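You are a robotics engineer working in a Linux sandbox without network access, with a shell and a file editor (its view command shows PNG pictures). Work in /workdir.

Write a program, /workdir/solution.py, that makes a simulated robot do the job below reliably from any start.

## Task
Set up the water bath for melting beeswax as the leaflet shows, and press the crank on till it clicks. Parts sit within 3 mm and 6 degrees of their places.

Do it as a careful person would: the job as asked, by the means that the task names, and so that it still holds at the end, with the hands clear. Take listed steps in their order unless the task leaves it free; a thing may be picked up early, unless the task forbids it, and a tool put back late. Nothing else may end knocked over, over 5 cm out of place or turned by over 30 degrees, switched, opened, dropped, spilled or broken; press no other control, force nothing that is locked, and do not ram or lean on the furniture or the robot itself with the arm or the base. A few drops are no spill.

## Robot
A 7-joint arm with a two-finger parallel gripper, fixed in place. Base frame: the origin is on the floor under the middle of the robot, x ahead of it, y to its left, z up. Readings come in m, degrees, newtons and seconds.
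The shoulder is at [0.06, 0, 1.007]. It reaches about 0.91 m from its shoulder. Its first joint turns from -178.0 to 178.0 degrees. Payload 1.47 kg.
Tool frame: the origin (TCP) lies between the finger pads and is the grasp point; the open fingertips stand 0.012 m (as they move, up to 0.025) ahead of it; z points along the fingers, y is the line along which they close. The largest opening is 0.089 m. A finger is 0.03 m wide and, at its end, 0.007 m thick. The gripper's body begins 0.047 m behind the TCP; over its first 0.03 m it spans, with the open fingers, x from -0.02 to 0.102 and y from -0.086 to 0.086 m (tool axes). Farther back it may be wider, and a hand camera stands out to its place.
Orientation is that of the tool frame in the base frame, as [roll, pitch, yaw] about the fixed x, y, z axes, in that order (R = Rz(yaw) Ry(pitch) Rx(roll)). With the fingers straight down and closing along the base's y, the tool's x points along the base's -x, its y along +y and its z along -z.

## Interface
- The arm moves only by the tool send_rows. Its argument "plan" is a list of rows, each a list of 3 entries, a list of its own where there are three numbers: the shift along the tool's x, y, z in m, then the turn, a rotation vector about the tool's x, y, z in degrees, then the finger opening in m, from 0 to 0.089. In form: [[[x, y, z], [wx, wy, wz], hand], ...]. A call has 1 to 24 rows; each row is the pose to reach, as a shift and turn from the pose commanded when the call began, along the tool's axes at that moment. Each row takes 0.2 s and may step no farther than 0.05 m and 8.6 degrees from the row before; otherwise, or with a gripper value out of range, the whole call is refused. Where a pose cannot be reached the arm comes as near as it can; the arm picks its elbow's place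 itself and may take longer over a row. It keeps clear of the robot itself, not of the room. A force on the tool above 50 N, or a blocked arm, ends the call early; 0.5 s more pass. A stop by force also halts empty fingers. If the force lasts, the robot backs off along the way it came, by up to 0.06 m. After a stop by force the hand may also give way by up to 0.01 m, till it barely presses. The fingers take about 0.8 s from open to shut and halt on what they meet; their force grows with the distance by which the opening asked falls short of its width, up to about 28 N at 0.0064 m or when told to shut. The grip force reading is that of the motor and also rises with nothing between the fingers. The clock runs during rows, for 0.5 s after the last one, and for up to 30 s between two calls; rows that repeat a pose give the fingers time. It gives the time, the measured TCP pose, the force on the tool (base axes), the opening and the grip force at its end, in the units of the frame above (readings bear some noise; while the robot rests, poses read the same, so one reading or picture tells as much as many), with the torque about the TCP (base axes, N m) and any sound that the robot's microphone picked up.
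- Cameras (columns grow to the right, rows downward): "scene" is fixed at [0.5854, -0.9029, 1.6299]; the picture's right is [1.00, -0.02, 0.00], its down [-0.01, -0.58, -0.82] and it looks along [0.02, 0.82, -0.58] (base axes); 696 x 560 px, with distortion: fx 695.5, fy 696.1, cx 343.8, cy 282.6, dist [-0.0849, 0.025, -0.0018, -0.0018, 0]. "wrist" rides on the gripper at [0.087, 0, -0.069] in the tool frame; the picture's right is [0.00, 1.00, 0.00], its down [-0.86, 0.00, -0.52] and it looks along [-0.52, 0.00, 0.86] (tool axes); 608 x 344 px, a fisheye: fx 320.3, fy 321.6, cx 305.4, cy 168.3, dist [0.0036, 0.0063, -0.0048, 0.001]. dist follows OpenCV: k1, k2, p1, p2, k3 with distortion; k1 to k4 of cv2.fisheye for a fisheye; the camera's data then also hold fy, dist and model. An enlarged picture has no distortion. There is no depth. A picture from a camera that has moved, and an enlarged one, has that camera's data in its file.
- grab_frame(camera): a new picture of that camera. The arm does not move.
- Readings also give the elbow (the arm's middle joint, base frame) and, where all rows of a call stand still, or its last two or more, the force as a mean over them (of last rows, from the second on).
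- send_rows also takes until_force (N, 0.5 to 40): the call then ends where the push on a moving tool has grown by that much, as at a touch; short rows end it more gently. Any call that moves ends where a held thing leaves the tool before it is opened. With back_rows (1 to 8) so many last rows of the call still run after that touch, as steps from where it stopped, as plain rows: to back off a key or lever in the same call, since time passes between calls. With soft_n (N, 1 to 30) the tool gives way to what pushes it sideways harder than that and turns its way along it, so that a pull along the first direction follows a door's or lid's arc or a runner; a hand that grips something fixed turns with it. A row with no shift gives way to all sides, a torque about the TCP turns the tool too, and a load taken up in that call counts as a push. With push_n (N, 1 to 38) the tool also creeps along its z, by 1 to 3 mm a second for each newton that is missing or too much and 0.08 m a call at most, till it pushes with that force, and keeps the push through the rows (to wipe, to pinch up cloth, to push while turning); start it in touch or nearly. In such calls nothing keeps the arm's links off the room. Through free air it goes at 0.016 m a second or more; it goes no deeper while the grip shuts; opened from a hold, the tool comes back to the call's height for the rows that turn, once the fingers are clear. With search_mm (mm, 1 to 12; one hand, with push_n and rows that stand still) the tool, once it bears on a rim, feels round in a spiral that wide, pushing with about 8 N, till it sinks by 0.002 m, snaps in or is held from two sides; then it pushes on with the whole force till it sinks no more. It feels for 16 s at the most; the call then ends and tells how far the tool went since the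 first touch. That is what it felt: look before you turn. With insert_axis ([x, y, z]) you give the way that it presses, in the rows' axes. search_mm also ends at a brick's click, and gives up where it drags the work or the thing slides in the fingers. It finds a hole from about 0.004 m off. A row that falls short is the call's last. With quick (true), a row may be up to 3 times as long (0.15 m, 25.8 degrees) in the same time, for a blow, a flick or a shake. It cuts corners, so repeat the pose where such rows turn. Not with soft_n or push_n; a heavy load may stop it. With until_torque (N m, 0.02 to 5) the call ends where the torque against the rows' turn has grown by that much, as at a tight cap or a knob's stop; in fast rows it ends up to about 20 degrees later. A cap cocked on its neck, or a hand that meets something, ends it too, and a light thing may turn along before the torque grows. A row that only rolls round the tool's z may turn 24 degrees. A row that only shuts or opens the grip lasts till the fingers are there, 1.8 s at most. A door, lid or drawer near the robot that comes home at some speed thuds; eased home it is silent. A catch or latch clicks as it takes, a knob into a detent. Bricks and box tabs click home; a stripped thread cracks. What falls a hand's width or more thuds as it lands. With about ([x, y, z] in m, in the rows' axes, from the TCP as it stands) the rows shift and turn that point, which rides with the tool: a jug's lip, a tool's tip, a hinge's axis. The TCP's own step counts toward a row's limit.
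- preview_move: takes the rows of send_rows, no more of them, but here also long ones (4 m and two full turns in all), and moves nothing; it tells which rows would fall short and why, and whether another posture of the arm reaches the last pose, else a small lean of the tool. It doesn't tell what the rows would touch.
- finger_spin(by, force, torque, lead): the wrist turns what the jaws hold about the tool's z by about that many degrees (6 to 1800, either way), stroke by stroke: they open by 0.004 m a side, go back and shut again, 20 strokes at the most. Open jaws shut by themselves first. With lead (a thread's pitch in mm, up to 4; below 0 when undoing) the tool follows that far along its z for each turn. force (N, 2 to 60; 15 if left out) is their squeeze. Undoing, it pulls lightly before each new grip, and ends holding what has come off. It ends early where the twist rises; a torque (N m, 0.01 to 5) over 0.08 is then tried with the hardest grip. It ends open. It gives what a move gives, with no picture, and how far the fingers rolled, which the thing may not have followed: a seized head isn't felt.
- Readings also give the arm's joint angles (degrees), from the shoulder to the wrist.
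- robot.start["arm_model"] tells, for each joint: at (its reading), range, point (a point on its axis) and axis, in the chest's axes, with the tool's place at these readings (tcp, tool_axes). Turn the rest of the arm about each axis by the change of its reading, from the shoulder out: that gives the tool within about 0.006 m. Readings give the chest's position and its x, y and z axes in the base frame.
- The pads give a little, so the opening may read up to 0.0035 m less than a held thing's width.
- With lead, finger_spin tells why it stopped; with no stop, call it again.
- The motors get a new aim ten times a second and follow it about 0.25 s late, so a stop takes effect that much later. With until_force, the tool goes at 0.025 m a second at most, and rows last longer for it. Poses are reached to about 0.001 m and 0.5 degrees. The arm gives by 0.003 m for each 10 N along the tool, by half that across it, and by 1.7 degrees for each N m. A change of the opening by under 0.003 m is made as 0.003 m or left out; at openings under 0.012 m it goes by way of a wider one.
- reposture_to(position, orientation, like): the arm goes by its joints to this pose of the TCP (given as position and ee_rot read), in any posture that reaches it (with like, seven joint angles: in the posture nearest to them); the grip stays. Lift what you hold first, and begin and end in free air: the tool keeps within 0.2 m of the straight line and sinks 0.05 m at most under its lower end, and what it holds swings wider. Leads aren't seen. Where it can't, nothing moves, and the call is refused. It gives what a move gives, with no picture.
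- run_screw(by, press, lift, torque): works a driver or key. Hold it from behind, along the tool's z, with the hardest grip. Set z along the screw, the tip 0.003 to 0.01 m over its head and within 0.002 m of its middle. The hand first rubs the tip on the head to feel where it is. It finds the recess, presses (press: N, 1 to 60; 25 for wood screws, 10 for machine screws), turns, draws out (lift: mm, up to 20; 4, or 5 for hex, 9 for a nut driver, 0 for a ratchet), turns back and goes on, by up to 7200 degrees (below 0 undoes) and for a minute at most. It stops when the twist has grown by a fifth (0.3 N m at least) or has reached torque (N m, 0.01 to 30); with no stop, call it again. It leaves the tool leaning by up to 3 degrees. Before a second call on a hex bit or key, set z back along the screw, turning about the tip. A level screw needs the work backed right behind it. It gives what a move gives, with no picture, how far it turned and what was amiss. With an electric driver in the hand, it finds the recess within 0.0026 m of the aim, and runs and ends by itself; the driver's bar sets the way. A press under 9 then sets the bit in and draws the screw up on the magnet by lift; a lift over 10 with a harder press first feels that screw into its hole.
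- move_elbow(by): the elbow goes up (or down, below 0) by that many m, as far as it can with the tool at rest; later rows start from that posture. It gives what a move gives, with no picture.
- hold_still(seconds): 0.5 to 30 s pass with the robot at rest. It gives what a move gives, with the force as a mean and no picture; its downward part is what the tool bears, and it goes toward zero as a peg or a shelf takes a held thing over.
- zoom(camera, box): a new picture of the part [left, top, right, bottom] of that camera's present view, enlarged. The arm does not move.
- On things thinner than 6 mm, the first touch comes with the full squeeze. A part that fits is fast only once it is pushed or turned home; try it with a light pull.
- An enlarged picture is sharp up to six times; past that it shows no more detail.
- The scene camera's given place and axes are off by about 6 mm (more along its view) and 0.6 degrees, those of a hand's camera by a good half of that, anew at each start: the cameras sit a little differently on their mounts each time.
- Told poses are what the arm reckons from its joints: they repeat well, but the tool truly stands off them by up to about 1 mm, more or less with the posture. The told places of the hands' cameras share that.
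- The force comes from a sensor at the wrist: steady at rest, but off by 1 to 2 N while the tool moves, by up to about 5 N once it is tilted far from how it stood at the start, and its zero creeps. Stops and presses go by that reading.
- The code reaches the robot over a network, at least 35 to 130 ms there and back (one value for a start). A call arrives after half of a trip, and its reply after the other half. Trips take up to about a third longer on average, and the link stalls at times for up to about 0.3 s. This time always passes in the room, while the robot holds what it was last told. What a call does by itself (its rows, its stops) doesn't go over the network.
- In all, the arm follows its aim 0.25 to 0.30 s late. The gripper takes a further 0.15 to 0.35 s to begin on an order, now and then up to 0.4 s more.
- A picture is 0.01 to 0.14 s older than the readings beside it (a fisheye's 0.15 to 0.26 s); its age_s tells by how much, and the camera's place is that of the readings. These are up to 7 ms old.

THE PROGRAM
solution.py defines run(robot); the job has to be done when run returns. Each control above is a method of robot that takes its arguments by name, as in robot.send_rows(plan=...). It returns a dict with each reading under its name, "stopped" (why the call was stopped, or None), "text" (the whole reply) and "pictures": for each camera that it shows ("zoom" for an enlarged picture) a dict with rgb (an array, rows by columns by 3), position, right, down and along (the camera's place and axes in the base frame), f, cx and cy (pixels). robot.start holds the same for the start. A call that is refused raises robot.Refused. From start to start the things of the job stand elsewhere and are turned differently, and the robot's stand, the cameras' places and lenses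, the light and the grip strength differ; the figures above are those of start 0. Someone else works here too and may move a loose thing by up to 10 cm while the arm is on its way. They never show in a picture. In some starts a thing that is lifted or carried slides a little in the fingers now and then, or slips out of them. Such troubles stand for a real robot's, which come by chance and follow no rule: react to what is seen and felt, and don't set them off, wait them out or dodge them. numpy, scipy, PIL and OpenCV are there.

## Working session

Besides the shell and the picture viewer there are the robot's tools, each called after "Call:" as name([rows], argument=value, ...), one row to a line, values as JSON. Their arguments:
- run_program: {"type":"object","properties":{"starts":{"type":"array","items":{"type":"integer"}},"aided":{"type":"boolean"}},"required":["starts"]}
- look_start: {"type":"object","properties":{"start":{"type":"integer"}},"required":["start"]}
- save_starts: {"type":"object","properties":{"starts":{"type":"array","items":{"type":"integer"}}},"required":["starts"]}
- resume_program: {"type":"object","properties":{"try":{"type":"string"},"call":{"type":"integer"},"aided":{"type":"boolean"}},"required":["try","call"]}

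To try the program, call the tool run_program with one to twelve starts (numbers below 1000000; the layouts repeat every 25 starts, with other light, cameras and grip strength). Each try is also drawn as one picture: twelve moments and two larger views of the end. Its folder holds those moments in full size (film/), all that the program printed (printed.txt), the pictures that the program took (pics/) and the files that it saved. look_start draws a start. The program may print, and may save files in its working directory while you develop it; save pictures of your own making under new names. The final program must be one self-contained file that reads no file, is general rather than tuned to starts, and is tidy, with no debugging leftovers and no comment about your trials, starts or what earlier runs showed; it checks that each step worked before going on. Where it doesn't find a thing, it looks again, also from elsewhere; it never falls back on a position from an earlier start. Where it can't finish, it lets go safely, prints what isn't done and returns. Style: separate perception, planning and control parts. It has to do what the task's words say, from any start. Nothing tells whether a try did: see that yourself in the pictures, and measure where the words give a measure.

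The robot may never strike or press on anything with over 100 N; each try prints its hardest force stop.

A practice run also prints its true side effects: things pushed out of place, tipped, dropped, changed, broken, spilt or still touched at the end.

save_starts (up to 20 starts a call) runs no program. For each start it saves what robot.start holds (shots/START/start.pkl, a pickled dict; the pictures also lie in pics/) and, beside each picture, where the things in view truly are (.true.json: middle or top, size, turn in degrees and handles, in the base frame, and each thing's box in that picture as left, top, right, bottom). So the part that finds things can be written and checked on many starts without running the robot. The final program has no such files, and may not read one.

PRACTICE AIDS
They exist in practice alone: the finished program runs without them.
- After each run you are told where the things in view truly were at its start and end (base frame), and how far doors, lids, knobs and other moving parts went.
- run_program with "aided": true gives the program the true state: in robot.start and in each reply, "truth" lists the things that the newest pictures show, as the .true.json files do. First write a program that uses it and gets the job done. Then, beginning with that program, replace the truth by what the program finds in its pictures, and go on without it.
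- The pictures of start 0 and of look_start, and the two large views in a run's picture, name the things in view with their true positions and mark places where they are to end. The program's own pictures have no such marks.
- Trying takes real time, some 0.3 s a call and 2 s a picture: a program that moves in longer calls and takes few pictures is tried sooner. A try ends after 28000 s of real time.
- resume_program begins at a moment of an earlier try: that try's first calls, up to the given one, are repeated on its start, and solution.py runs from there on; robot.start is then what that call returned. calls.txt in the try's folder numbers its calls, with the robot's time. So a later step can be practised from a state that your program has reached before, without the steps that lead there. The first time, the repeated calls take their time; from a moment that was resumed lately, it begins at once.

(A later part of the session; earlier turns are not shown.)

View /workdir/pics/r22.png

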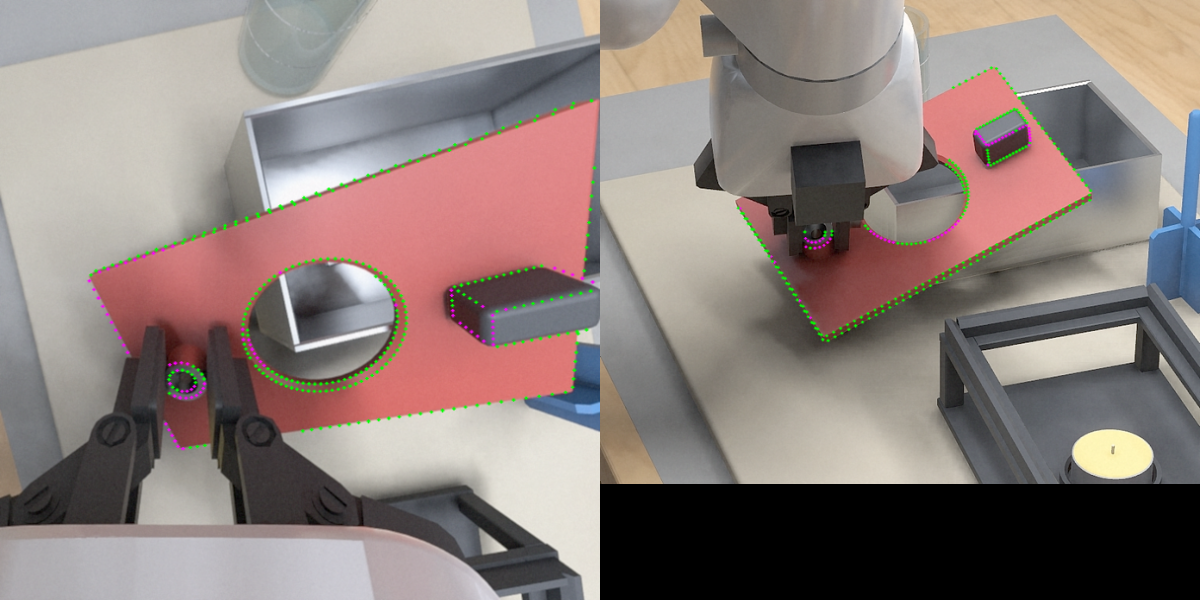

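View /workdir/pics/r23.png

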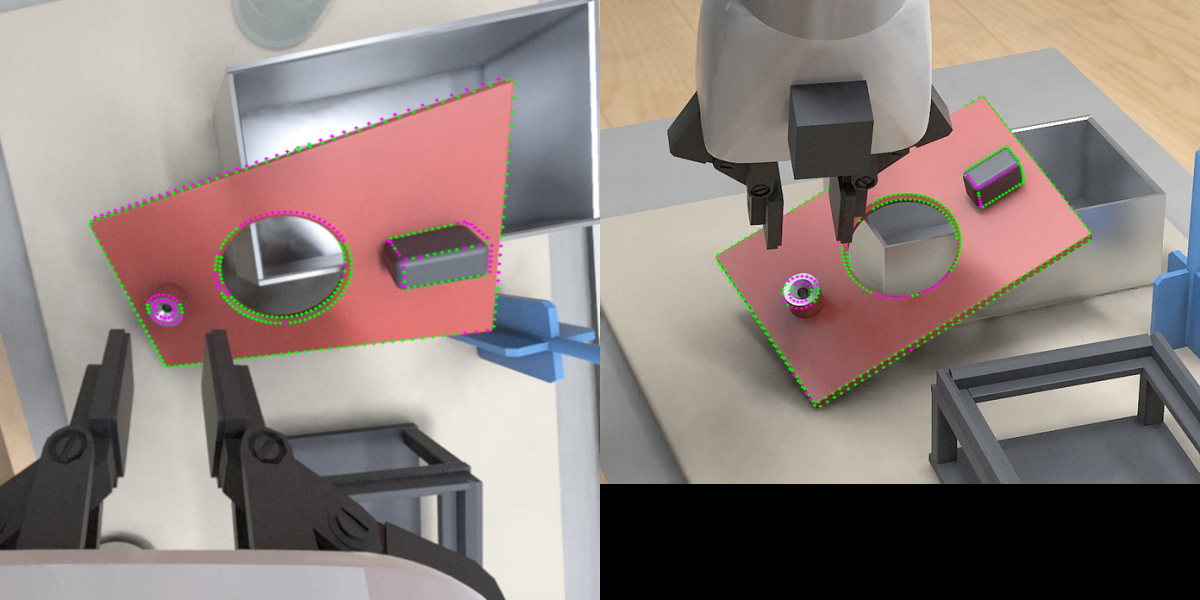

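```bash
cd /workdir && cat src/d_fit.py src/e_scan.py
```

```text
# ======================================================================
# Perception: pictures, and fitting shapes to their edges
# ======================================================================

DIRECTIONS = 8
EDGE_NOISE = 0.0004
FINE_BLURS = (0.001, 0.0007, 0.0005, 0.0004, 0.0003)
NO_LINKS = np.zeros((0, 4))


class Body:
    """A shape at a pose: in the base frame or, while it is held, in the tool frame."""

    def __init__(self, name, shape, pose, held=False):
        self.name, self.shape, self.pose, self.held = name, shape, pose, held

    def placed(self, tool):
        return tool @ self.pose if self.held else self.pose

    def moved(self, pose, held=False):
        return Body(self.name, self.shape, pose, held)

    @property
    def centre(self):
        return carry(self.pose, self.shape.centre)


def hand_body(opening):
    return Body("hand", hand_shape(round(opening, 4)), np.eye(4), held=True)


CAMERA_BODY = Body("camera", CAMERA_SHAPE, np.eye(4), held=True)


def camera_pose(picture):
    axes = np.c_[picture["right"], picture["down"], picture["along"]]
    return frame(Rotation.from_matrix(axes).as_matrix(), picture["position"])


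class Camera:
    """A camera's lens, how far it truly sits from its told place (error) and how the board's colour looks to it."""

    def __init__(self, name, picture, mount_doubt, view_doubt):
        self.name, self.mount_doubt, self.view_doubt = name, mount_doubt, view_doubt
        self.error, self.beige = np.zeros(6), None
        self.fisheye = picture.get("model") == "fisheye"
        self.focus = np.array([picture["f"], picture.get("fy", picture["f"])])
        self.middle = np.array([picture["cx"], picture["cy"]])
        self.dist = picture.get("dist", [0.0] * 5)
        self.size = np.array(picture["rgb"].shape[1::-1])

    def pixels(self, points):
        """Where points in the camera's axes appear in its plain, distorted picture."""
        flat = points[:, :2] / np.maximum(points[:, 2:], 1e-3)
        r, k = np.maximum(np.linalg.norm(flat, axis=1, keepdims=True), 1e-9), self.dist
        if self.fisheye:
            angle = np.arctan(r)
            scale = angle * np.polyval([k[3], k[2], k[1], k[0], 1], angle ** 2) / r
        else:
            scale = np.polyval([k[1], k[0], 1], np.minimum(r, 1.0) ** 2)
        return flat * scale * self.focus + self.middle


class View:
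    """An undistorted picture with the camera's pose and the hand's state."""

    COLOUR_AXES = np.array([[1 / 3, 1 / 3, 1 / 3], [0.9, -0.9, 0.0], [0.35, 0.35, -0.7]], np.float32)

    def __init__(self, picture, camera, tool, opening, links):
        self.rgb, self.camera, self.opening, self.links = picture["rgb"], camera, opening, links
        self.focus, self.middle = picture["f"], np.array([picture["cx"], picture["cy"]])
        self.told, self.size = camera_pose(picture), np.array(self.rgb.shape[1::-1])
        if camera.name == "wrist":
            self.told[:3, 3] = carry(tool, WRIST_CAMERA[:3, 3])
            tool = self.told @ inverse(WRIST_CAMERA)
        self.tool, self.slip = tool, np.zeros(6)
        self.hand = [hand_body(opening)] + [CAMERA_BODY] * (camera.name != "wrist")
        self._levels, self._oriented = {}, None

    @property
    def pose(self):
        return twisted(twisted(self.told, self.camera.error), self.slip)

    def project(self, points):
        """Pixels and depths of points in the base frame."""
        local = carry(inverse(self.pose), points)
        depth = np.maximum(local[..., 2], 1e-3)
        return local[..., :2] / depth[..., None] * self.focus + self.middle, depth

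    def inside(self, pixels, margin=2):
        return ((pixels > margin) & (pixels < self.size - 1 - margin)).all(-1)

    def level(self, halvings):
        """Log brightness and two colour channels, halved in size so often, and their grain."""
        if halvings not in self._levels:
            if halvings:
                image = cv2.pyrDown(self.level(halvings - 1)[0])
            else:
                image = cv2.GaussianBlur(self.rgb.astype(np.float32), (0, 0), 0.7)
                image = np.log(image + 25.0) @ self.COLOUR_AXES.T
            self._levels[halvings] = image, float(np.median(np.linalg.norm(np.diff(image[::4], axis=1), axis=2)))
        return self._levels[halvings]

    def oriented_edges(self):
        """For each of the directions, how strong (0 to 255) an edge runs that way through each pixel."""
        if self._oriented is None:
            image, grain = self.level(0)
            image = cv2.GaussianBlur(image, (0, 0), 0.8)
            dx, dy = (cv2.Sobel(image, cv2.CV_32F, *order, scale=0.25) for order in ((1, 0), (0, 1)))
            cosine, sine = (dy * dy - dx * dx).sum(2), -2 * (dx * dy).sum(2)
            slope = np.sqrt(np.hypot(cosine, sine))
            sharp = (slope - cv2.blur(slope, (9, 9))).clip(0, None)
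            strength = 255 * sharp ** 2 / (sharp ** 2 + (0.8 * grain + 0.008) ** 2)
            angle, steps = np.arctan2(sine, cosine), np.arange(DIRECTIONS, dtype=np.float32)[:, None, None]
            likeness = np.cos(angle - steps * np.float32(2 * np.pi / DIRECTIONS)).clip(0, None)
            self._oriented = (strength * likeness ** 2).astype(np.uint8)
        return self._oriented


def sample(image, pixels):
    """The image's values at an array of pixel positions."""
    grid = pixels.reshape(len(pixels), -1, 2).astype(np.float32)
    values = cv2.remap(image, grid, None, cv2.INTER_LINEAR, borderMode=cv2.BORDER_REPLICATE)
    return values.reshape(pixels.shape[:-1] + image.shape[2:])


def hidden_by(bodies, links, tool, eye, points, own=None):
    """Which points the bodies or the arm's links (spheres) hide from the eye; the hand gets a safety rim."""
    rays, middles, radii = unit(points - eye), links[:, :3] - eye, links[:, 3]
    nearest = np.minimum(rays @ middles.T, np.linalg.norm(points - eye, axis=1)[:, None]).clip(0, None)
    hidden = ((middles ** 2).sum(1) - 2 * nearest * (rays @ middles.T) + nearest ** 2 < radii ** 2).any(1)
    for body in bodies:
        back = inverse(body.placed(tool))
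        shrink = 0.0002 if body is own else -0.001 if body.name in ("hand", "camera") else 0.0005
        hidden[~hidden] = body.shape.hides(carry(back, points[~hidden]), carry(back, eye), shrink)
    return hidden


class Trace:
    """A body's visible contour points in one view, and the picture's edges across each of them."""

    STEPS = 24

    def __init__(self, view, body, others, reach):
        self.view, self.body = view, body
        pose, eye = body.placed(view.tool), view.pose[:3, 3]
        rows = body.shape.contours(carry(inverse(pose), eye))
        points, along = carry(pose, rows[:, :3]), rows[:, 3:6] @ pose[:3, :3].T
        pixels, depth = view.project(points)
        tangent = (view.project(points + along * 1e-4)[0] - pixels) * (depth / view.focus / 1e-4)[:, None]
        keep = view.inside(pixels, 4) & (np.linalg.norm(tangent, axis=1) > 0.25)
        keep[keep] = ~hidden_by([body] + others, view.links, view.tool, eye, points[keep], body)
        self.rows, self.points, self.pixels = rows[keep], points[keep], pixels[keep]
        self.weight = rows[keep, 6] * np.minimum(1.0, np.linalg.norm(tangent[keep], axis=1) + 0.2)
        self.count = int(keep.sum())
        if not self.count:
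            return
        tangent = unit(tangent[keep])
        self.normal = np.c_[-tangent[:, 1], tangent[:, 0]]
        slant = ((self.pixels - view.middle) * self.normal).sum(1) / view.focus
        self.gradient = np.c_[self.normal, -slant] @ view.pose[:3, :3].T
        self._read_edges(tangent, depth[keep] / view.focus, reach)

    def _read_edges(self, tangent, grain_size, reach):
        """Fills offsets (m across the contour) and strengths (0 to 1) of the edges within reach."""
        pixel = float(np.median(grain_size))
        halvings = int(max(0, np.ceil(np.log2(reach / pixel / self.STEPS))))
        image, grain = self.view.level(halvings)
        scale = 2 ** halvings
        half = int(np.clip(np.ceil(reach / pixel / scale), 4, self.STEPS)) + 3
        across = np.arange(-half, half + 1)
        taps = np.linspace(-1, 1, 5) * np.clip(0.0009 / pixel / scale, 1.0, 5.0)
        grid = (self.pixels[:, None, None] / scale + across[:, None, None] * self.normal[:, None, None]
                + taps[:, None] * tangent[:, None, None])
        profile = sample(image, grid).mean(2)
        slope = np.linalg.norm(profile[:, 2:] - profile[:, :-2], axis=2)
        padded = np.pad(slope, ((0, 0), (2, 2)), mode="edge")
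        before, here, after = slope[:, :-2], slope[:, 1:-1], slope[:, 2:]
        sharp = here - 0.7 * np.minimum(padded[:, :-6], padded[:, 6:])
        strength = sharp ** 2 / (sharp ** 2 + (2.0 * grain + 0.015) ** 2)
        self.strength = np.where((here > before) & (here >= after) & (sharp > 0), strength, 0.0)
        bend = np.maximum(2 * here - before - after, 1e-9)
        self.step = (grain_size * scale)[:, None]
        self.offsets = (across[2:-2] + np.clip(0.5 * (after - before) / bend, -0.5, 0.5)) * self.step

    def rates(self, pose):
        """How each offset changes as the contour is twisted in the axes of the given frame."""
        lever = np.cross(self.points - pose[:3, 3], self.gradient)
        return np.c_[self.gradient @ pose[:3, :3], lever @ pose[:3, :3]]

    def body_rates(self, pivot):
        """The same for a frame that is given as the body's pose is."""
        return self.rates(self.view.tool @ pivot if self.body.held else pivot)

    def support(self, shift, blur):
        """Each edge's strength, faded with its distance from the shifted contour."""
        blur = np.maximum(blur, 0.8 * self.step)
        return self.strength * np.exp(-0.5 * ((self.offsets - shift) / blur) ** 2)

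    def match(self, blur):
        """The offset of the best edge for each point, and the trust in it."""
        support = self.support(0.0, blur)
        best = support.argmax(1)[:, None]
        return (np.take_along_axis(self.offsets, best, 1)[:, 0],
                np.take_along_axis(support, best, 1)[:, 0] * self.weight)

    def accumulate(self, normal, right, rates, blur):
        """Adds the matched edges to the normal equations of a least-squares problem."""
        offset, trust = self.match(blur)
        weighted = rates.T * trust / (EDGE_NOISE ** 2 + 4 * self.step[:, 0] ** 2)
        return normal + weighted @ rates, right + weighted @ offset

    def ratings(self, shifts, blur):
        """The summed support for each of many sets of shifts."""
        grid = np.arange(-self.STEPS - 1, self.STEPS + 2)
        table = np.stack([self.support(k * self.step, blur).max(1) for k in grid], 1) * self.weight[:, None]
        table[:, [0, -1]] = 0
        index = np.rint(shifts / self.step[:, 0]).astype(int).clip(grid[0], grid[-1]) - grid[0]
        return table[np.arange(self.count), index].sum(1)


def traces_of(body, views, scene, reach):
    traces = []
    for view in views:
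        others = [other for other in [*scene, *view.hand] if other.name != body.name]
        traces.append(Trace(view, body, others, reach))
    return [trace for trace in traces if trace.count]


def doubt(shift, tilt, spin=None, lift=None):
    """Standard deviations of a twist: shift and lift in m, tilt and spin (about z) in degrees."""
    spin, lift = tilt if spin is None else spin, shift if lift is None else lift
    return np.r_[shift, shift, lift, np.radians([tilt, tilt, spin])]


def pivot_of(body):
    """The frame in which a body's doubt is given: at its middle or, if it is held, between the pads."""
    return frame(origin=0.012 * Z if body.held else body.centre)


def twist_body(body, pivot, twist):
    body.pose = twisted(pivot, twist) @ inverse(pivot) @ body.pose


def hunt(bodies, views, scene, spread, rounds=2):
    """Random search for the pose at which the contours find most edges.

    The bodies move as one, within the spread of the first."""
    random = np.random.default_rng(0)
    for _ in range(rounds):
        pivot = pivot_of(bodies[0])
        reach = 2.2 * max(spread[:3].max(), 0.7 * spread[3:].max() * bodies[0].shape.radius, 0.0007)
        traces = [trace for body in bodies for trace in traces_of(body, views, scene + bodies, reach)]
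        if not traces:
            return
        rates = [trace.body_rates(pivot) for trace in traces]
        seeds = np.zeros((1, 6))
        for width, count in ((1.0, 2500), (0.3, 1000), (0.1, 500)):
            twists = seeds[random.integers(len(seeds), size=count)] + random.normal(size=(count, 6)) * spread * width
            twists[:len(seeds)] = seeds
            blur = reach * (0.02 + 0.07 * width)
            rating = sum(trace.ratings(twists @ rate.T, blur) for trace, rate in zip(traces, rates))
            rating *= np.exp(-0.01 * ((twists / spread) ** 2).sum(1))
            seeds = twists[np.argsort(-rating)[:10]]
        for body in bodies:
            twist_body(body, pivot, seeds[0])
        spread = spread * 0.4


def settle(body, views, scene, spread):
    """Least-squares polish of a pose; returns its agreement."""
    done = np.zeros(6)
    for blur in FINE_BLURS:
        pivot = pivot_of(body)
        normal, right = np.diag(spread ** -2.0), -done / spread ** 2
        for trace in traces_of(body, views, scene, 3 * blur):
            normal, right = trace.accumulate(normal, right, trace.body_rates(pivot), blur)
        twist = np.linalg.solve(normal, right)
        twist_body(body, pivot, twist)
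        done += twist
    return agreement(body, views, scene)


def agreement(body, views, scene, blur=0.0005):
    """The share of a body's visible contours that lies on edges of the pictures."""
    traces = traces_of(body, views, scene, 3 * blur)
    return sum(trace.match(blur)[1].sum() for trace in traces) / (sum(t.weight.sum() for t in traces) + 5.0)


def share_in_sight(body, view, scene):
    """How much of a body's contours the view shows, of those that face it."""
    facing = body.shape.facing_contours(carry(inverse(body.placed(view.tool)), view.pose[:3, 3]))
    return sum(trace.count for trace in traces_of(body, [view], scene, 0.001)) / max(len(facing), 1)


def adjust(free, known, views, scene, cameras, blurs):
    """Joint least squares for the free bodies (pairs of body and spread), the cameras' mounts and each view's slip."""
    bodies = [body for body, _ in free]
    column = {id(item): slice(6 * i, 6 * i + 6) for i, item in enumerate(bodies + cameras + views)}
    sigma = np.concatenate([spread for _, spread in free] + [camera.mount_doubt for camera in cameras]
                           + [view.camera.view_doubt for view in views])
    done = np.concatenate([np.zeros(6 * len(free))] + [c.error for c in cameras] + [view.slip for view in views])
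    for blur in blurs:
        normal, right = np.diag(sigma ** -2.0), -done / sigma ** 2
        for body in bodies + known:
            for trace in traces_of(body, views, scene, 3 * blur):
                rates, view = np.zeros((trace.count, len(sigma))), trace.view
                if body in bodies:
                    rates[:, column[id(body)]] = trace.body_rates(pivot_of(body))
                if not (body.held and view.camera.name == "wrist"):
                    rates[:, column[id(view)]] = -trace.rates(view.pose)
                if view.camera in cameras:
                    rates[:, column[id(view.camera)]] = -trace.rates(view.pose)
                normal, right = trace.accumulate(normal, right, rates, blur)
        change = np.linalg.solve(normal, right)
        done = done + change
        for body in bodies:
            twist_body(body, pivot_of(body), change[column[id(body)]])
        for camera in cameras:
            camera.error = done[column[id(camera)]]
        for view in views:
            view.slip = done[column[id(view)]]
# ======================================================================
# Perception: searching pictures for a thing whose pose is unknown
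# ======================================================================

# How well a pixel fits a colour, from its brightness, redness and yellowness as against the board's.
COLOURS = {
    "red": lambda light, red, yellow: ramp(red, 0.2, 0.45),
    "blue": lambda light, red, yellow: ramp(-yellow, 0.15, 0.35),
    "yellow": lambda light, red, yellow: ramp(yellow + 0.35 * light.clip(0, 0.5), 0.08, 0.2) * ramp(-red, -0.25, -0.15),
    "white": lambda light, red, yellow: ramp(light, -0.25, 0.0) * ramp(-yellow, 0.02, 0.06),
    "dark": lambda light, red, yellow: ramp(-light, 0.25, 0.5) * ramp(-abs(red + 0.03), -0.2, -0.1),
    "wood": lambda light, red, yellow: ramp(red, 0.04, 0.12) * ramp(yellow, 0.0, 0.08),
    "plain": lambda light, red, yellow: (ramp(-yellow, -0.06, 0.05) * ramp(yellow, -0.35, -0.22)
                                         * ramp(-red, -0.2, -0.1)),
}


class Survey:
    """A view made ready for rating many poses at once; what is known already is blanked out."""

    def __init__(self, view, known):
        self.view, self.eye = view, view.pose[:3, 3]
        self.projection = (np.array([[view.focus, 0, view.middle[0]], [0, view.focus, view.middle[1]], [0, 0, 1]])
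                           @ inverse(view.pose)[:3]).astype(np.float32)
        self.depth = np.zeros(view.rgb.shape[:2], np.float32)
        self.depth[3:-3, 3:-3] = np.inf
        self.unexplained = np.ones(view.rgb.shape[:2], np.uint8)
        for body in [*known, *view.hand]:
            self._blank(body)
        for pixel, depth, radius in zip(*view.project(view.links[:, :3]), view.links[:, 3]):
            if depth > 0.05:
                cv2.circle(self.depth, pixel.astype(int).tolist(), int(radius * view.focus / depth), 0, -1)
        self._edges, self._colours = {}, {}

    def _blank(self, body):
        """Notes from what depth on the body hides things, and strikes out its own edges.

        The leaflet's print is so full of edges that nothing in front of it counts either."""
        view, pose = self.view, body.placed(self.view.tool)
        for solid in body.shape.solids if not body.shape.clear else ():
            pixels, depth = view.project(carry(pose, solid.corners))
            if (depth > 0.02).sum() > 2:
                cover = np.full_like(self.depth, np.inf)
                outline = cv2.convexHull(pixels[depth > 0.02].clip(-9999, 9999).astype(np.int32))
                cv2.fillConvexPoly(cover, outline, 0.0 if body.name == "leaflet" else float(depth.max()))
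                self.depth = np.minimum(self.depth, cover)
        rows = body.shape.facing_contours(carry(inverse(pose), self.eye))
        half = 0.005 if body.shape.radius > 0.2 else 0.002
        ends, depth = view.project(carry(pose, rows[:, None, :3] + rows[:, None, 3:6] * [[-half], [half]]))
        cv2.polylines(self.unexplained, list(np.rint(ends[depth.min(1) > 0.02]).astype(np.int32)), False, 0, 5)

    def edges(self, halvings):
        """For each direction, how strong an edge runs that way near each cell of a coarser grid."""
        if halvings not in self._edges:
            maps = self.view.oriented_edges() * self.unexplained
            for _ in range(halvings):
                maps = maps[:, :maps.shape[1] // 2 * 2, :maps.shape[2] // 2 * 2]
                maps = np.maximum(maps[:, ::2], maps[:, 1::2])
                maps = np.maximum(maps[:, :, ::2], maps[:, :, 1::2])
            maps = np.stack([cv2.blur(cv2.dilate(m.astype(np.float32), None), (3, 3)) for m in maps])
            self._edges[halvings] = (maps - 0.5 * np.roll(maps, DIRECTIONS // 2, 0)).clip(0, None) / 255
        return self._edges[halvings]

    def colour(self, name):
        if name not in self._colours:
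            channels = np.moveaxis(self.view.level(1)[0] - self.view.camera.beige, -1, 0)
            self._colours[name] = cv2.blur(cv2.dilate(COLOURS[name](*channels).astype(np.float32), None), (3, 3))
        return self._colours[name]

    def _cells(self, points):
        """Rows and columns of points in homogeneous picture coordinates (along axis 1), and which are in sight."""
        depth = np.maximum(points[:, 2], 1e-3)
        row, column = ((points[:, i] / depth + 0.5).clip(0, self.view.size[i] - 1).astype(np.int32) for i in (1, 0))
        return row, column, depth < self.depth[row, column]

    def sees(self, middles, radius):
        """Which of the balls reach into the picture."""
        column, row, depth = self.projection[:, :3] @ middles.T + self.projection[:, 3:]
        (width, height), rim = self.view.size, 0.7 * radius * self.view.focus
        return ((depth > 0.05) & (column > -rim) & (row > -rim)
                & (column < width * depth + rim) & (row < height * depth + rim))

    def colour_evidence(self, shape, poses):
        """For each pose, the summed fit of the colour spots and how many of them are in sight."""
        matrices = (self.projection @ poses).reshape(-1, 4)
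        fit, count = np.zeros((2, len(poses)))
        for name, spots in shape.spots.items():
            spots = np.c_[spots, np.ones(len(spots))].astype(np.float32)
            row, column, free = self._cells((matrices @ spots.T).reshape(len(poses), 3, -1))
            if name in shape.facing:
                free &= ((poses[:, :3, :3] @ shape.facing[name]) * (self.eye - poses[:, :3, 3])).sum(1)[:, None] > 0
            fit += (self.colour(name)[row >> 1, column >> 1] * free).sum(1)
            count += free.sum(1)
        return fit, count

    def edge_evidence(self, shape, poses, tolerance, stride):
        """For each pose, the summed edge strength under the contour points and how many of them are in sight."""
        matrices = self.projection @ poses
        blur_pixels = tolerance * self.view.focus / abs(matrices[:, 2, 3].mean())
        halvings = int(np.clip(np.rint(np.log2(blur_pixels / 1.5)), 0, 5))
        towards = np.einsum("nij,ni->nj", poses[:, :3, :3], self.eye - poses[:, :3, 3]) - shape.centre
        codes, which = np.unique(np.rint(unit(towards) * 4 + 4).astype(int) @ [81, 9, 1], return_inverse=True)
        sketches = np.stack([shape.sketch((code // 81 - 4, code // 9 % 9 - 4, code % 9 - 4)) for code in codes])
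        rows = np.ascontiguousarray(np.swapaxes(sketches[:, ::stride, :6], 1, 2), np.float32)[which]
        points, along = matrices[..., :3] @ rows[:, :3] + matrices[..., 3:], matrices[..., :3] @ rows[:, 3:]
        tangent = along[:, :2] * points[:, 2:] - points[:, :2] * along[:, 2:]
        direction = np.rint(np.arctan2(tangent[:, 1], tangent[:, 0]) * (DIRECTIONS / np.pi)).astype(np.int32)
        (row, column, free), maps = self._cells(points), self.edges(halvings)
        strength = maps[direction % DIRECTIONS, np.minimum(row >> halvings, maps.shape[1] - 1),
                        np.minimum(column >> halvings, maps.shape[2] - 1)]
        return (strength * free).sum(1) * stride, free.sum(1) * stride


def rate_poses(shape, poses, surveys, tolerance, stride=1):
    """How well each pose fits the pictures, from 0 to 1: first by colour and then, where that fits, by edges."""
    if len(poses) > 10000:
        return np.concatenate([rate_poses(shape, batch, surveys, tolerance, stride)
                               for batch in np.array_split(poses, len(poses) // 5000)])
    poses = poses.astype(np.float32)
    middles = poses[:, :3, :3] @ shape.centre + poses[:, :3, 3]
    sights = [(survey, np.flatnonzero(survey.sees(middles, shape.radius))) for survey in surveys]
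    colour, edges = np.zeros((2, 2, len(poses)))
    for survey, seen in sights:
        if len(seen):
            colour[:, seen] += survey.colour_evidence(shape, poses[seen])
    colour = colour[0] / (colour[1] + 0.5)
    for survey, seen in sights:
        seen = seen[colour[seen] > 0.2]
        if len(seen):
            edges[:, seen] += survey.edge_evidence(shape, poses[seen], tolerance, stride)
    return edges[0] / (edges[1] + 30) * (0.5 + 0.5 * colour)


def distinct(shape, poses, ratings, count, apart):
    """Indices of the best poses that differ from one another by more than a turn about the shape's own axis."""
    points = [Z * shape.low[2], Z * shape.high[2], shape.centre, *shape.spots.get("dark", [])[:1]]
    marks = carry(poses, np.array(points))
    chosen, ratings = [], ratings.copy()
    while len(chosen) < count and ratings.max() > 0:
        chosen.append(ratings.argmax())
        ratings[np.linalg.norm(marks - marks[chosen[-1]], axis=2).max(1) < apart] = 0
    return chosen


def polish(shape, pose, surveys, spread, tolerances):
    """Random local search from a coarse pose; returns the best pose and its rating."""
    random, seeds = np.random.default_rng(0), pose[None]
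    for tolerance in tolerances:
        poses = seeds[random.integers(len(seeds), size=400)]
        twists = random.normal(size=(400, 6)) * spread * tolerance / tolerances[0]
        twists[0] = 0
        middles = carry(poses, shape.centre[None])[:, 0] + twists[:, :3]
        poses[:, :3, :3] = rotation(twists[:, 3:]) @ poses[:, :3, :3]
        poses[:, :3, 3] = middles - poses[:, :3, :3] @ shape.centre
        ratings = rate_poses(shape, poses, surveys, tolerance)
        seeds = poses[np.argsort(-ratings)[:6]]
    return seeds[0], ratings.max()


def resting(shape, turn, places):
    """Poses of a shape that lies, turned so, with its middle over each of the places."""
    return frames(turn, places - turn @ shape.centre * [1, 1, 0] - Z * (shape.corners @ turn[2]).min())


class Relief:
    """How high the table and the things on it stand, as a map."""

    CELL, CELLS = 0.004, 400

    def __init__(self, middle, ground, bodies):
        self.corner = middle[:2] - self.CELL * self.CELLS / 2
        cells = np.moveaxis(np.indices((self.CELLS, self.CELLS)), 0, -1).reshape(-1, 2)
        self.heights = ground(np.c_[self.corner + self.CELL * cells, np.zeros(len(cells))])[:, 2].astype(np.float32)
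        for body in bodies:
            skin = carry(body.pose, body.shape.skin(0.7 * self.CELL))
            np.maximum.at(self.heights, self._index(skin[:, :2] - self.corner), skin[:, 2])

    def _index(self, offsets):
        return np.rint(offsets / self.CELL).astype(np.int32) @ np.array([self.CELLS, 1], np.int32)

    def lay(self, shape, turns, places, slack=np.inf):
        """The poses of a shape, turned in these ways and let down over the places, where it is held up all round.

        slack (m) is by how much a support may be too low or too far in."""
        spacing = max(self.CELL, shape.radius / 8)
        skin, rim = shape.skin(spacing), np.ones((int(spacing / self.CELL),) * 2)
        heights = cv2.dilate(self.heights.reshape(self.CELLS, -1), rim).ravel()
        sides, cells = about(Z, np.arange(0, 360, 45)[:, None])[:, :2, 0], self._index(places[:, :2] - self.corner)
        poses = []
        for turn in turns:
            points = ((skin - shape.mass_centre) @ turn.T).astype(np.float32)
            points = points[points[:, 2].argsort()]
            points = points[np.unique(np.rint(points[:, :2] / spacing) @ [1000, 1], return_index=True)[1]]
            lifts = heights.take(cells[:, None] + self._index(points[:, :2]), mode="clip") - points[:, 2]
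            lift = lifts.max(1, keepdims=True)
            firm = ((lifts > lift - slack) @ (points[:, :2] @ sides.T > -slack).astype(np.float32)).all(1)
            poses.append(frames(turn, np.c_[places[firm, :2], lift[firm]] - turn @ shape.mass_centre).astype("f4"))
        return np.concatenate(poses)


def scan(shape, poses, surveys, step, spread, count=14):
    """The likeliest of many coarse poses, polished."""
    poses = poses[np.argsort(-rate_poses(shape, poses, surveys, step, 3))[:max(500, len(poses) // 30)]]
    poses = poses[distinct(shape, poses, rate_poses(shape, poses, surveys, 0.8 * step), count, 2 * step)]
    if not len(poses):
        return []
    tolerances = step * np.array([0.8, 0.6, 0.45, 0.3, 0.22])
    poses = frames(rotation(rotation_vector(poses[:, :3, :3])), poses[:, :3, 3])
    poses, ratings = map(np.array, zip(*[polish(shape, pose, surveys, spread, tolerances) for pose in poses]))
    return poses[distinct(shape, poses, ratings * (ratings > 0.65 * ratings.max()), 5, 0.006)]


TABLE_HEIGHT = 0.74


def find_board(view):
    """The board, or None: the oblong that is yellower inside than outside all along its rim."""
    rim = rectangle(330, 160, 10, spacing=45.0)
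    outward = 0.016 * np.cross(rim[:, 3:6], Z)
    places = np.array([(x, y, TABLE_HEIGHT) for x in np.arange(0.1, 0.95, 0.012) for y in np.arange(-0.8, 0.8, 0.012)
                       if 0.35 < np.hypot(x, y) < 0.95], np.float32)
    yellow, best = np.ascontiguousarray(view.level(1)[0][..., 2]), (0.0, None)
    for turn in (about(Z, degrees) for degrees in range(0, 180, 3)):
        inner, outer = (sample(yellow, view.project(places[:, None] + (rim[:, :3] + shift) @ turn.T)[0] / 2)
                        for shift in (-outward, outward))
        alike = np.abs(inner - np.median(inner, axis=1, keepdims=True)) < 0.05
        shares = (ramp(inner - outer, 0.015, 0.05) * alike).mean(1)
        if shares.max() > best[0]:
            best = shares.max(), frame(turn, places[shares.argmax()])
    share, pose = best
    if share < 0.3:
        return None
    if pose[:3, 1] @ pose[:3, 3] < 0:
        pose = pose @ frame(about(Z, 180))
    board = Body("board", SHAPES["board"], pose)
    hunt([board], [view], [], doubt(0.008, 0.2, 1.5, 0.003))
    return board


def board_colour(board, views):
    """The board's colour as the camera of these views sees it."""
    spots = carry(board.pose, np.array(grid_of(range(-300, 301, 20), range(-140, 141, 20), 10)) * MM)
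    pixels = [(view, view.project(spots)[0]) for view in views]
    return np.median(np.vstack([sample(view.level(1)[0], at / 2)[view.inside(at)] for view, at in pixels]), axis=0)
```

```bash
cd /workdir && cat src/i_arm.py src/g_plan.py; sed -n 275,312p src/f_world.py; head -40 src/a_geometry.py
```

```text
# ======================================================================
# Control: moving the arm and taking pictures
# ======================================================================

OVER_LOOSE_THINGS, HIGH_UP = 0.15, 0.28     # heights over the table
STEEP = 12.0                                # degrees of the upper arm from the vertical, outwards


class Trouble(Exception):
    """A step went wrong; it may be tried again."""


class Arm:
    """Moves the tool along poses in the base frame; keeps the newest readings and the pose that it aims at."""

    def __init__(self, robot):
        self.robot, self.reading, self.opening, self.clicks = robot, robot.start, OPEN, 0
        self.aim = self.tool

    @property
    def tool(self):
        turn = Rotation.from_euler("xyz", self.reading["ee_rot"], degrees=True).as_matrix()
        return frame(turn, self.reading["position"])

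    @property
    def width(self):
        return self.reading["gripper_width"]

    @property
    def force(self):
        return np.array(self.reading["ft_force"])

    @property
    def angles(self):
        return np.radians(self.reading["joint angles"])

    @property
    def elbow_swing(self):
        """Degrees by which the upper arm is rolled out of the posture that the plans assume."""
        return abs(np.degrees(self.angles[2]))

    def _call(self, control, **arguments):
        try:
            self.reading = getattr(self.robot, control)(**arguments)
        except self.robot.Refused as refusal:
            raise Trouble(f"the robot refused a move: {refusal}") from refusal
        sounds = self.reading["text"].partition("heard:")[2].partition("\n")[0]
        self.clicks += "snap" in sounds or "click" in sounds

    def send(self, poses, **options):
        """One call of rows; returns whether it ran to its end."""
        steps = inverse(self.aim) @ np.asarray(poses)
        turns = np.degrees(rotation_vector(steps[:, :3, :3]))
        plan = [[shift.tolist(), turn.tolist(), float(self.opening)] for shift, turn in zip(steps[:, :3, 3], turns)]
        self._call("send_rows", plan=plan, **options)
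        done = not self.reading["stopped"] and "out of reach" not in self.reading["text"]
        self.aim = poses[-1] if done else self.tool
        return done

    def follow(self, path, step=0.035, degrees=7.5, **options):
        """Goes along the path; returns whether its end was reached."""
        poses = paced(np.array([self.aim, *path]), step, degrees)
        return all(self.send(chunk, **options) for chunk in np.array_split(poses, -(-len(poses) // 24)))

    def set_opening(self, opening):
        self.opening = opening
        self.send([self.aim] * 2)

    def rest(self, seconds=0.6):
        """Waits in free air, where the measured pose tells what the arm truly aims at."""
        self._call("hold_still", seconds=seconds)
        self.aim = between(self.aim, self.tool, 0.6)

    def raise_elbow(self):
        self._call("move_elbow", by=0.3)

    def reposture(self, tool, angles):
        orientation = Rotation.from_matrix(tool[:3, :3]).as_euler("xyz", degrees=True)
        self._call("reposture_to", position=tool[:3, 3].tolist(), orientation=orientation.tolist(),
                   like=np.degrees(angles).tolist())
        self.aim = self.tool


class Eyes:
    """Takes enlarged pictures of places in the base frame."""

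    def __init__(self, arm, kinematics):
        self.arm, self.kinematics, pictures = arm, kinematics, arm.robot.start["pictures"]
        self.wrist = Camera("wrist", pictures["wrist"], doubt(0.004, 0.4), doubt(0.0003, 0.03))
        self.scene = Camera("scene", pictures["scene"], doubt(0.008, 0.7), doubt(0.001, 0.01))
        self.scene_pose = camera_pose(pictures["scene"])

    def look(self, camera, centre=None, radius=0.0):
        """A view of the ball round the centre, or of all that the camera sees; None if it is out of sight."""
        box = np.r_[0, 0, camera.size]
        if centre is not None:
            pose = twisted(self.arm.tool @ WRIST_CAMERA if camera is self.wrist else self.scene_pose, camera.error)
            local = carry(inverse(pose), centre)
            rim = camera.pixels(local + radius * np.array([X, -X, Y, -Y]))
            box = np.r_[rim.min(0), rim.max(0)].clip(0, np.tile(camera.size, 2))
            if local[2] < 0.03 or (box[2:] - box[:2]).min() < 16:
                return None
        picture = self.arm.robot.zoom(camera=camera.name, box=[int(edge) for edge in box])["pictures"]["zoom"]
        return View(picture, camera, self.arm.tool, self.arm.width, self._links() if camera is self.scene else NO_LINKS)

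    def share_blocked(self, centre, radius):
        """How much of a level square round the centre the arm hides from the scene camera."""
        points = centre + radius * np.array(grid_of(*[np.linspace(-1, 1, 12)] * 2, 0))
        hand = [hand_body(self.arm.width), CAMERA_BODY]
        return hidden_by(hand, self._links(), self.arm.tool, self.scene_pose[:3, 3], points).mean()

    def share_foreseen(self, body, tool, scene):
        """How much of a body's contours, of those that face it, the wrist camera would show from that tool pose."""
        camera = tool @ WRIST_CAMERA
        points = carry(body.pose, body.shape.facing_contours(carry(inverse(body.pose), camera[:3, 3]))[:, :3])
        pixels = self.wrist.pixels(carry(inverse(camera), points))
        hidden = hidden_by([*scene, hand_body(self.arm.width)], NO_LINKS, tool, camera[:3, 3], points)
        return (((pixels > 0) & (pixels < self.wrist.size)).all(1) & ~hidden).mean()

    def _links(self):
        """Middles and radii of spheres that hold all of the arm; the last three lie in the slim wrist."""
        middles = self.kinematics.links(self.arm.angles[None])[0]
        return np.c_[middles, [LINK_SHADOW] * (len(middles) - 3) + [LINK_RADIUS] * 3]
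# ======================================================================
# Planning: reach, room and routes
# ======================================================================

class Kinematics:
    """The arm with its elbow straight up, kept well inside its joints' ranges."""

    LOW = np.radians([-170, -100, 0, 39, -125, -5, -166])
    HIGH = np.radians([170, 110, 0, 172, 125, 168, 166])

    def __init__(self, start):
        model, chest = start["arm_model"], frame(np.transpose(start["chest axes"]), start["chest position"])
        self.points, self.axes = carry(chest, model["point"]), unit(model["axis"] @ chest[:3, :3].T)
        self.tool = chest @ frame(rotation(rotation_vector(np.transpose(model["tool_axes"]))), model["tcp"])
        self.given, self.shoulder = np.radians(model["at"]), self.points[1]

    def forward(self, angles):
        """Tool poses, joint axes and points on these axes, for rows of joint angles."""
        turn, shift = np.tile(np.eye(3), (len(angles), 1, 1)), np.zeros((len(angles), 3))
        axes, points = [], []
        for axis, point, change in zip(self.axes, self.points, (angles - self.given).T):
            axes.append(turn @ axis)
            points.append(turn @ point + shift)
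            turn = turn @ rotation(change[:, None] * axis)
            shift = points[-1] - turn @ point
        return frames(turn, shift) @ self.tool, np.stack(axes, 1), np.stack(points, 1)

    def solve(self, tools):
        """Joint angles for a stack of tool poses, and which of the poses they reach."""
        offset = tools[:, :3, 3] - 0.2 * tools[:, :3, 2] - self.shoulder
        outward = unit(offset * [1, 1, 0])
        swing = np.arctan2(outward[:, 1], outward[:, 0])
        roll = np.arctan2((tools[:, :3, 1] * outward).sum(1), (tools[:, :3, 0] * outward).sum(1))
        angles = np.tile(np.radians([0.0, 10, 0, 95, 0, 65, 0]), (len(tools), 1))
        angles[:, 0], angles[:, 6] = swing, -roll
        todo, reached = np.arange(len(tools)), np.zeros(len(tools), bool)
        for _ in range(20):
            poses, axes, points = self.forward(angles[todo])
            miss = np.c_[tools[todo, :3, 3] - poses[:, :3, 3],
                         0.25 * rotation_vector(tools[todo, :3, :3] @ np.swapaxes(poses[:, :3, :3], 1, 2))]
            reached[todo] = np.linalg.norm(miss, axis=1) < 0.0007
            rates = np.concatenate([np.cross(axes, poses[:, None, :3, 3] - points), 0.25 * axes], 2)
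            rates[:, 2] = 0
            damped = np.swapaxes(rates, 1, 2) @ rates + 1e-4 * np.eye(6)
            step = (rates @ np.linalg.solve(damped, miss[..., None]))[..., 0]
            step /= np.maximum(1, np.abs(step).max(1, keepdims=True) / 0.5)
            angles[todo] = (angles[todo] + step).clip(self.LOW, self.HIGH)
            todo = todo[~reached[todo]]
            if not len(todo):
                break
        return angles, reached

    def strain(self, tools):
        """How awkward each pose is for the arm; infinite where it is out of reach."""
        angles, reached = self.solve(tools)
        _, pitch, _, elbow, twist, bend, roll = np.degrees(angles).T
        strain = (3 * ramp(-pitch, 10, 40) + ramp(-elbow, -62, -39) ** 2 + 3 * ramp(-elbow, -48, -39)
                  + ramp(abs(twist), 30, 125) ** 2 + ramp(-bend, -35, 5) ** 2
                  + 0.15 * ramp(abs(roll), 0, 166) + 0.6 * ramp(abs(roll), 135, 166))
        return np.where(reached, strain, np.inf)

    def links(self, angles):
        """Middles of spheres that fill the arm from the shoulder to the hand; the forearm starts beside the elbow."""
        tools, axes, points = self.forward(angles)
        beside, forearm = points[:, 3] - 0.062 * axes[:, 3], points[:, 4] - 0.24 * axes[:, 4]
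        knots = [points[:, 1], points[:, 3], beside, forearm - 0.04 * axes[:, 3], forearm, points[:, 4],
                 carry(tools, [[0, 0, -0.25]])[:, 0], points[:, 6]]
        return np.stack([a + (b - a) * share for a, b, count in zip(knots, knots[1:], (5, 1, 3, 1, 5, 1, 2))
                         for share in np.arange(1, count + 1) / count], 1)


@functools.lru_cache(maxsize=None)
def hand_probe(opening, spacing=0.004):
    """Points on the hand's skin, each with the extra room that it should keep."""
    fingers = finger_shape(opening).skin(spacing)
    rest = np.vstack([palm_shape(opening).skin(2.5 * spacing), CAMERA_SHAPE.skin(2.5 * spacing)])
    return np.vstack([np.c_[fingers, np.zeros(len(fingers))], np.c_[rest, np.full(len(rest), 0.004)]])


def probe_for(opening, load=None):
    probe = hand_probe(round(opening, 3))
    if load is None:
        return probe
    return np.vstack([probe, np.c_[carry(load.pose, load.shape.probe[:, :3]), load.shape.probe[:, 3]]])


def clearance(tools, probe, bodies, table, reach=0.03):
    """For each tool pose, the least room between the probe and the table or a body, capped at reach."""
    points = carry(tools.astype(np.float32), probe[:, :3].astype(np.float32)).reshape(-1, 3)
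    room, (x, y, z) = points[:, 2] - table, np.ascontiguousarray(points.T)
    for body in bodies:
        corners = carry(body.pose, body.shape.corners)
        low, high = corners.min(0) - reach, corners.max(0) + reach
        near = np.flatnonzero((z < high[2]) & (x > low[0]) & (x < high[0]) & (y > low[1]) & (y < high[1]))
        if len(near):
            room[near] = np.minimum(room[near], body.shape.distance(carry(inverse(body.pose), points[near]), reach))
    return (np.minimum(room, reach).reshape(len(tools), -1) - probe[:, 3]).min(1)


class Router:
    """Finds ways for the hand between the things on the table."""

    MARGIN, LEAST_MARGIN = 0.02, 0.006     # on the way, and where the hand rises or comes down at its ends

    def __init__(self, kinematics, world):
        self.kinematics, self.world = kinematics, world

    def room(self, tools, probe, without=()):
        return clearance(tools, probe, self.world.standing(without), self.world.table)

    def arm_is_clear(self, tools):
        """Whether the arm reaches each pose with its links off the things."""
        angles, reached = self.kinematics.solve(tools)
        links = self.kinematics.links(angles)
        room = clearance(frames(np.eye(3), links.reshape(-1, 3)), np.zeros((1, 4)), self.world.standing(),
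                         self.world.table, 0.1)
        return reached & (room.reshape(len(tools), -1).min(1) > LINK_RADIUS + 0.01)

    def route(self, start, goal, probe):
        """A free path between two poses that rises no higher than it has to, or None."""
        room_at_ends = self.room(np.array([start, goal]), probe)
        for path in (path for pull in (0.0, 0.04, 0.08, 0.13, 0.19) for path in self._sweeps(start, goal, pull)):
            length = np.r_[0, np.cumsum(step_lengths(path, 1.0, 500.0))]
            need = np.minimum(self.MARGIN, np.minimum(room_at_ends[0] + 0.4 * length,
                                                      room_at_ends[1] + 0.4 * (length[-1] - length)) - 0.001)
            path = self._lifted(path, length, need, probe)
            if path is not None:
                path = np.concatenate([[start], straight_path(start, path[0]), path[1:], straight_path(path[-1], goal)])
                least = min(need.min() - 0.001, self.LEAST_MARGIN)
                if self.arm_is_clear(path[2:]).all() and self.room(path, probe).min() >= least:
                    return path
        return None

    def _sweeps(self, start, goal, pull):
        """Two paths that draw in towards the shoulder, cross over and go out; the less awkward one is first.

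        One crosses in a line while it turns the way that the last joint allows; the other moves all joints evenly."""
        kinematics = self.kinematics
        first, last = (shifted(pose, pull * unit((kinematics.shoulder - pose[:3, 3]) * [1, 1, 0]))
                       for pose in (start, goal))
        angles = kinematics.solve(np.array([first, last]))[0]
        change = angles[1] - angles[0]
        spin = np.degrees(change[0] - change[6])
        spin += wrap(heading(last[:3, 1]) - heading(first[:3, 1]) - spin)
        lean = rotation_vector(first[:3, :3].T @ about(Z, -spin) @ last[:3, :3])
        distance = np.linalg.norm(last[:3, 3] - first[:3, 3])
        count = int(max(distance / 0.02, abs(spin) / 7, np.linalg.norm(lean) / 0.1)) + 1
        shares = np.arange(1, count + 1)[:, None] / count
        in_line = frames(about(Z, spin * shares) @ first[:3, :3] @ rotation(lean * shares),
                         first[:3, 3] + (last[:3, 3] - first[:3, 3]) * shares)
        by_joints = kinematics.forward(angles[0] + change * shares)[0]
        crossings = [in_line, by_joints]
        if kinematics.strain(in_line).max() > kinematics.strain(by_joints).max() + 0.3:
            crossings.reverse()
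        return [np.concatenate([[start], straight_path(start, poses[0]), poses[1:], straight_path(poses[-1], goal)])
                for poses in crossings]

    def _lifted(self, path, length, need, probe):
        """The path raised wherever it lacks room, or None if that doesn't help."""
        lifts, tight = np.zeros(len(path)), np.arange(len(path))
        for _ in range(16):
            tight = tight[self.room(shifted(path[tight], lifts[tight, None] * Z), probe) < need[tight]]
            if not len(tight):
                apart = (np.abs(length[:, None] - length) - 0.03).clip(0, None)
                return shifted(path, (lifts - 1.2 * apart).max(1)[:, None] * Z)
            lifts[tight] += 0.015
        return None

    def viewpoint(self, target, distance, look, roll, opening=OPEN):
        """A tool pose from which the wrist camera sees the target about along `look`.

        roll is the wished angle (degrees) of the camera round the hand, from the side away from the shoulder."""
        aims = [about(Z, azimuth) @ about(Y, 180 - tilt) @ about(Z, spin)
                for tilt in (4, 15, 26, 37, 48, 59) for azimuth in range(0, 360, 20) for spin in range(0, 360, 20)]
        aims = np.array(aims)
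        tools = frames(aims @ about(X, -8), target - distance * aims[:, :, 2]) @ inverse(WRIST_CAMERA)
        outward = heading(target - self.kinematics.shoulder)
        rolls = wrap(np.degrees(np.arctan2(tools[:, 1, 0], tools[:, 0, 0])) - outward)
        cost = np.arccos((aims[:, :, 2] @ unit(look)).clip(-1, 1)) * 4 + np.abs(rolls - roll) / 60
        cost += 5 * ramp(tools[:, 2, 2], -0.8, -0.3)
        cost += self.kinematics.strain(tools)
        for index in np.argsort(cost)[:np.isfinite(cost).sum()]:
            tool = tools[index:index + 1]
            if self.room(tool, probe_for(opening))[0] > self.MARGIN and self.arm_is_clear(tool)[0]:
                return tool[0]
        return None
        for index, poses in enumerate(self.guesses(name, self.places(step, near, radius), degrees)):
            lean = 7.0 if shape.radius < 0.05 else 5.0 if index else 1.0
            for pose in scan(shape, poses, surveys, step, doubt(0.5 * step, lean, 0.5 * degrees, 0.003)):
                for guess in [pose, pose @ LOOK_ALIKES[name]] if name in LOOK_ALIKES else [pose]:
                    body, share = self.fit(Body(name, shape, guess), views, doubt(0.0015, 0.5 * lean, 0.15 * degrees))
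                    share -= 0.06 * (min(angle_between(down, -body.pose[2, :3]) for down in RESTS[name]) > 20)
                    if self.is_credible(body, share + HINT):
                        rating = rate_poses(shape, guess[None], surveys, 0.22 * step)[0]
                        found.append((share + 0.3 * rating, share, body))
            if not thorough or any(share > LEAST_AGREEMENT[name] + 0.2 for _, share, _ in found):
                break
        return [(body, share) for _, share, body in sorted(found, key=lambda item: -item[0])]

    def find(self, name, views, near=None, radius=0.0, thorough=False):
        """Searches the views for a thing that isn't in the hand; returns its body or None."""
        candidates = self.candidates(name, views, near, radius, thorough)
        return next((body for body, share in candidates if self.is_credible(body, share)), None)

    def find_bath(self, views):
        """Searches the views for the stand near its last place and moves the bath there; returns whether it could."""
        rest = copy.copy(self)
        rest.bodies = {name: body for name, body in self.bodies.items() if name not in self.installed}
        stand, old = rest.find("stand", views, self["stand"].centre, 0.13), self["stand"].pose
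        if stand is None:
            return False
        self.set_down(stand)
        for name in self.installed:
            self[name].pose = alike("stand", stand.pose, old) @ inverse(old) @ self[name].pose
        return self.track(self.landmark, views)

    def set_down(self, body):
        """Stands a body that is all but level exactly on the board."""
        if self.stands_level(body):
            top = [[*body.centre[:2], self.table + BOARD_THICKNESS]]
            body.pose = resting(body.shape, levelled(body.pose)[:3, :3], np.array(top))[0]

    def calibrate(self, eyes, views):
        """Works out both cameras' true mounts from views of the fingers and the board."""
"""Sets up the water bath of the leaflet.

In the leaflet's order: the stand stays where it is; then come the tea light, the
pan, the cover, the beaker, the paddle, the lid, the crank and the thermometer.

The file has five parts: geometry, the shapes of the things, perception, planning
and control. Lengths are in metres, except that shapes are drawn in millimetres.
"""
import collections
import contextlib
import copy
import functools
import itertools

import cv2
import numpy as np
from scipy.spatial import ConvexHull
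from scipy.spatial.transform import Rotation, Slerp

# ======================================================================
# Geometry
# ======================================================================

MM = 0.001
X, Y, Z = np.eye(3)


def unit(v):
    v = np.asarray(v, float)
    return v / np.maximum(np.linalg.norm(v, axis=-1, keepdims=True), 1e-12)


def rotation(vector):
    return Rotation.from_rotvec(vector).as_matrix()


def rotation_vector(matrix):
    return Rotation.from_matrix(matrix).as_rotvec()
```

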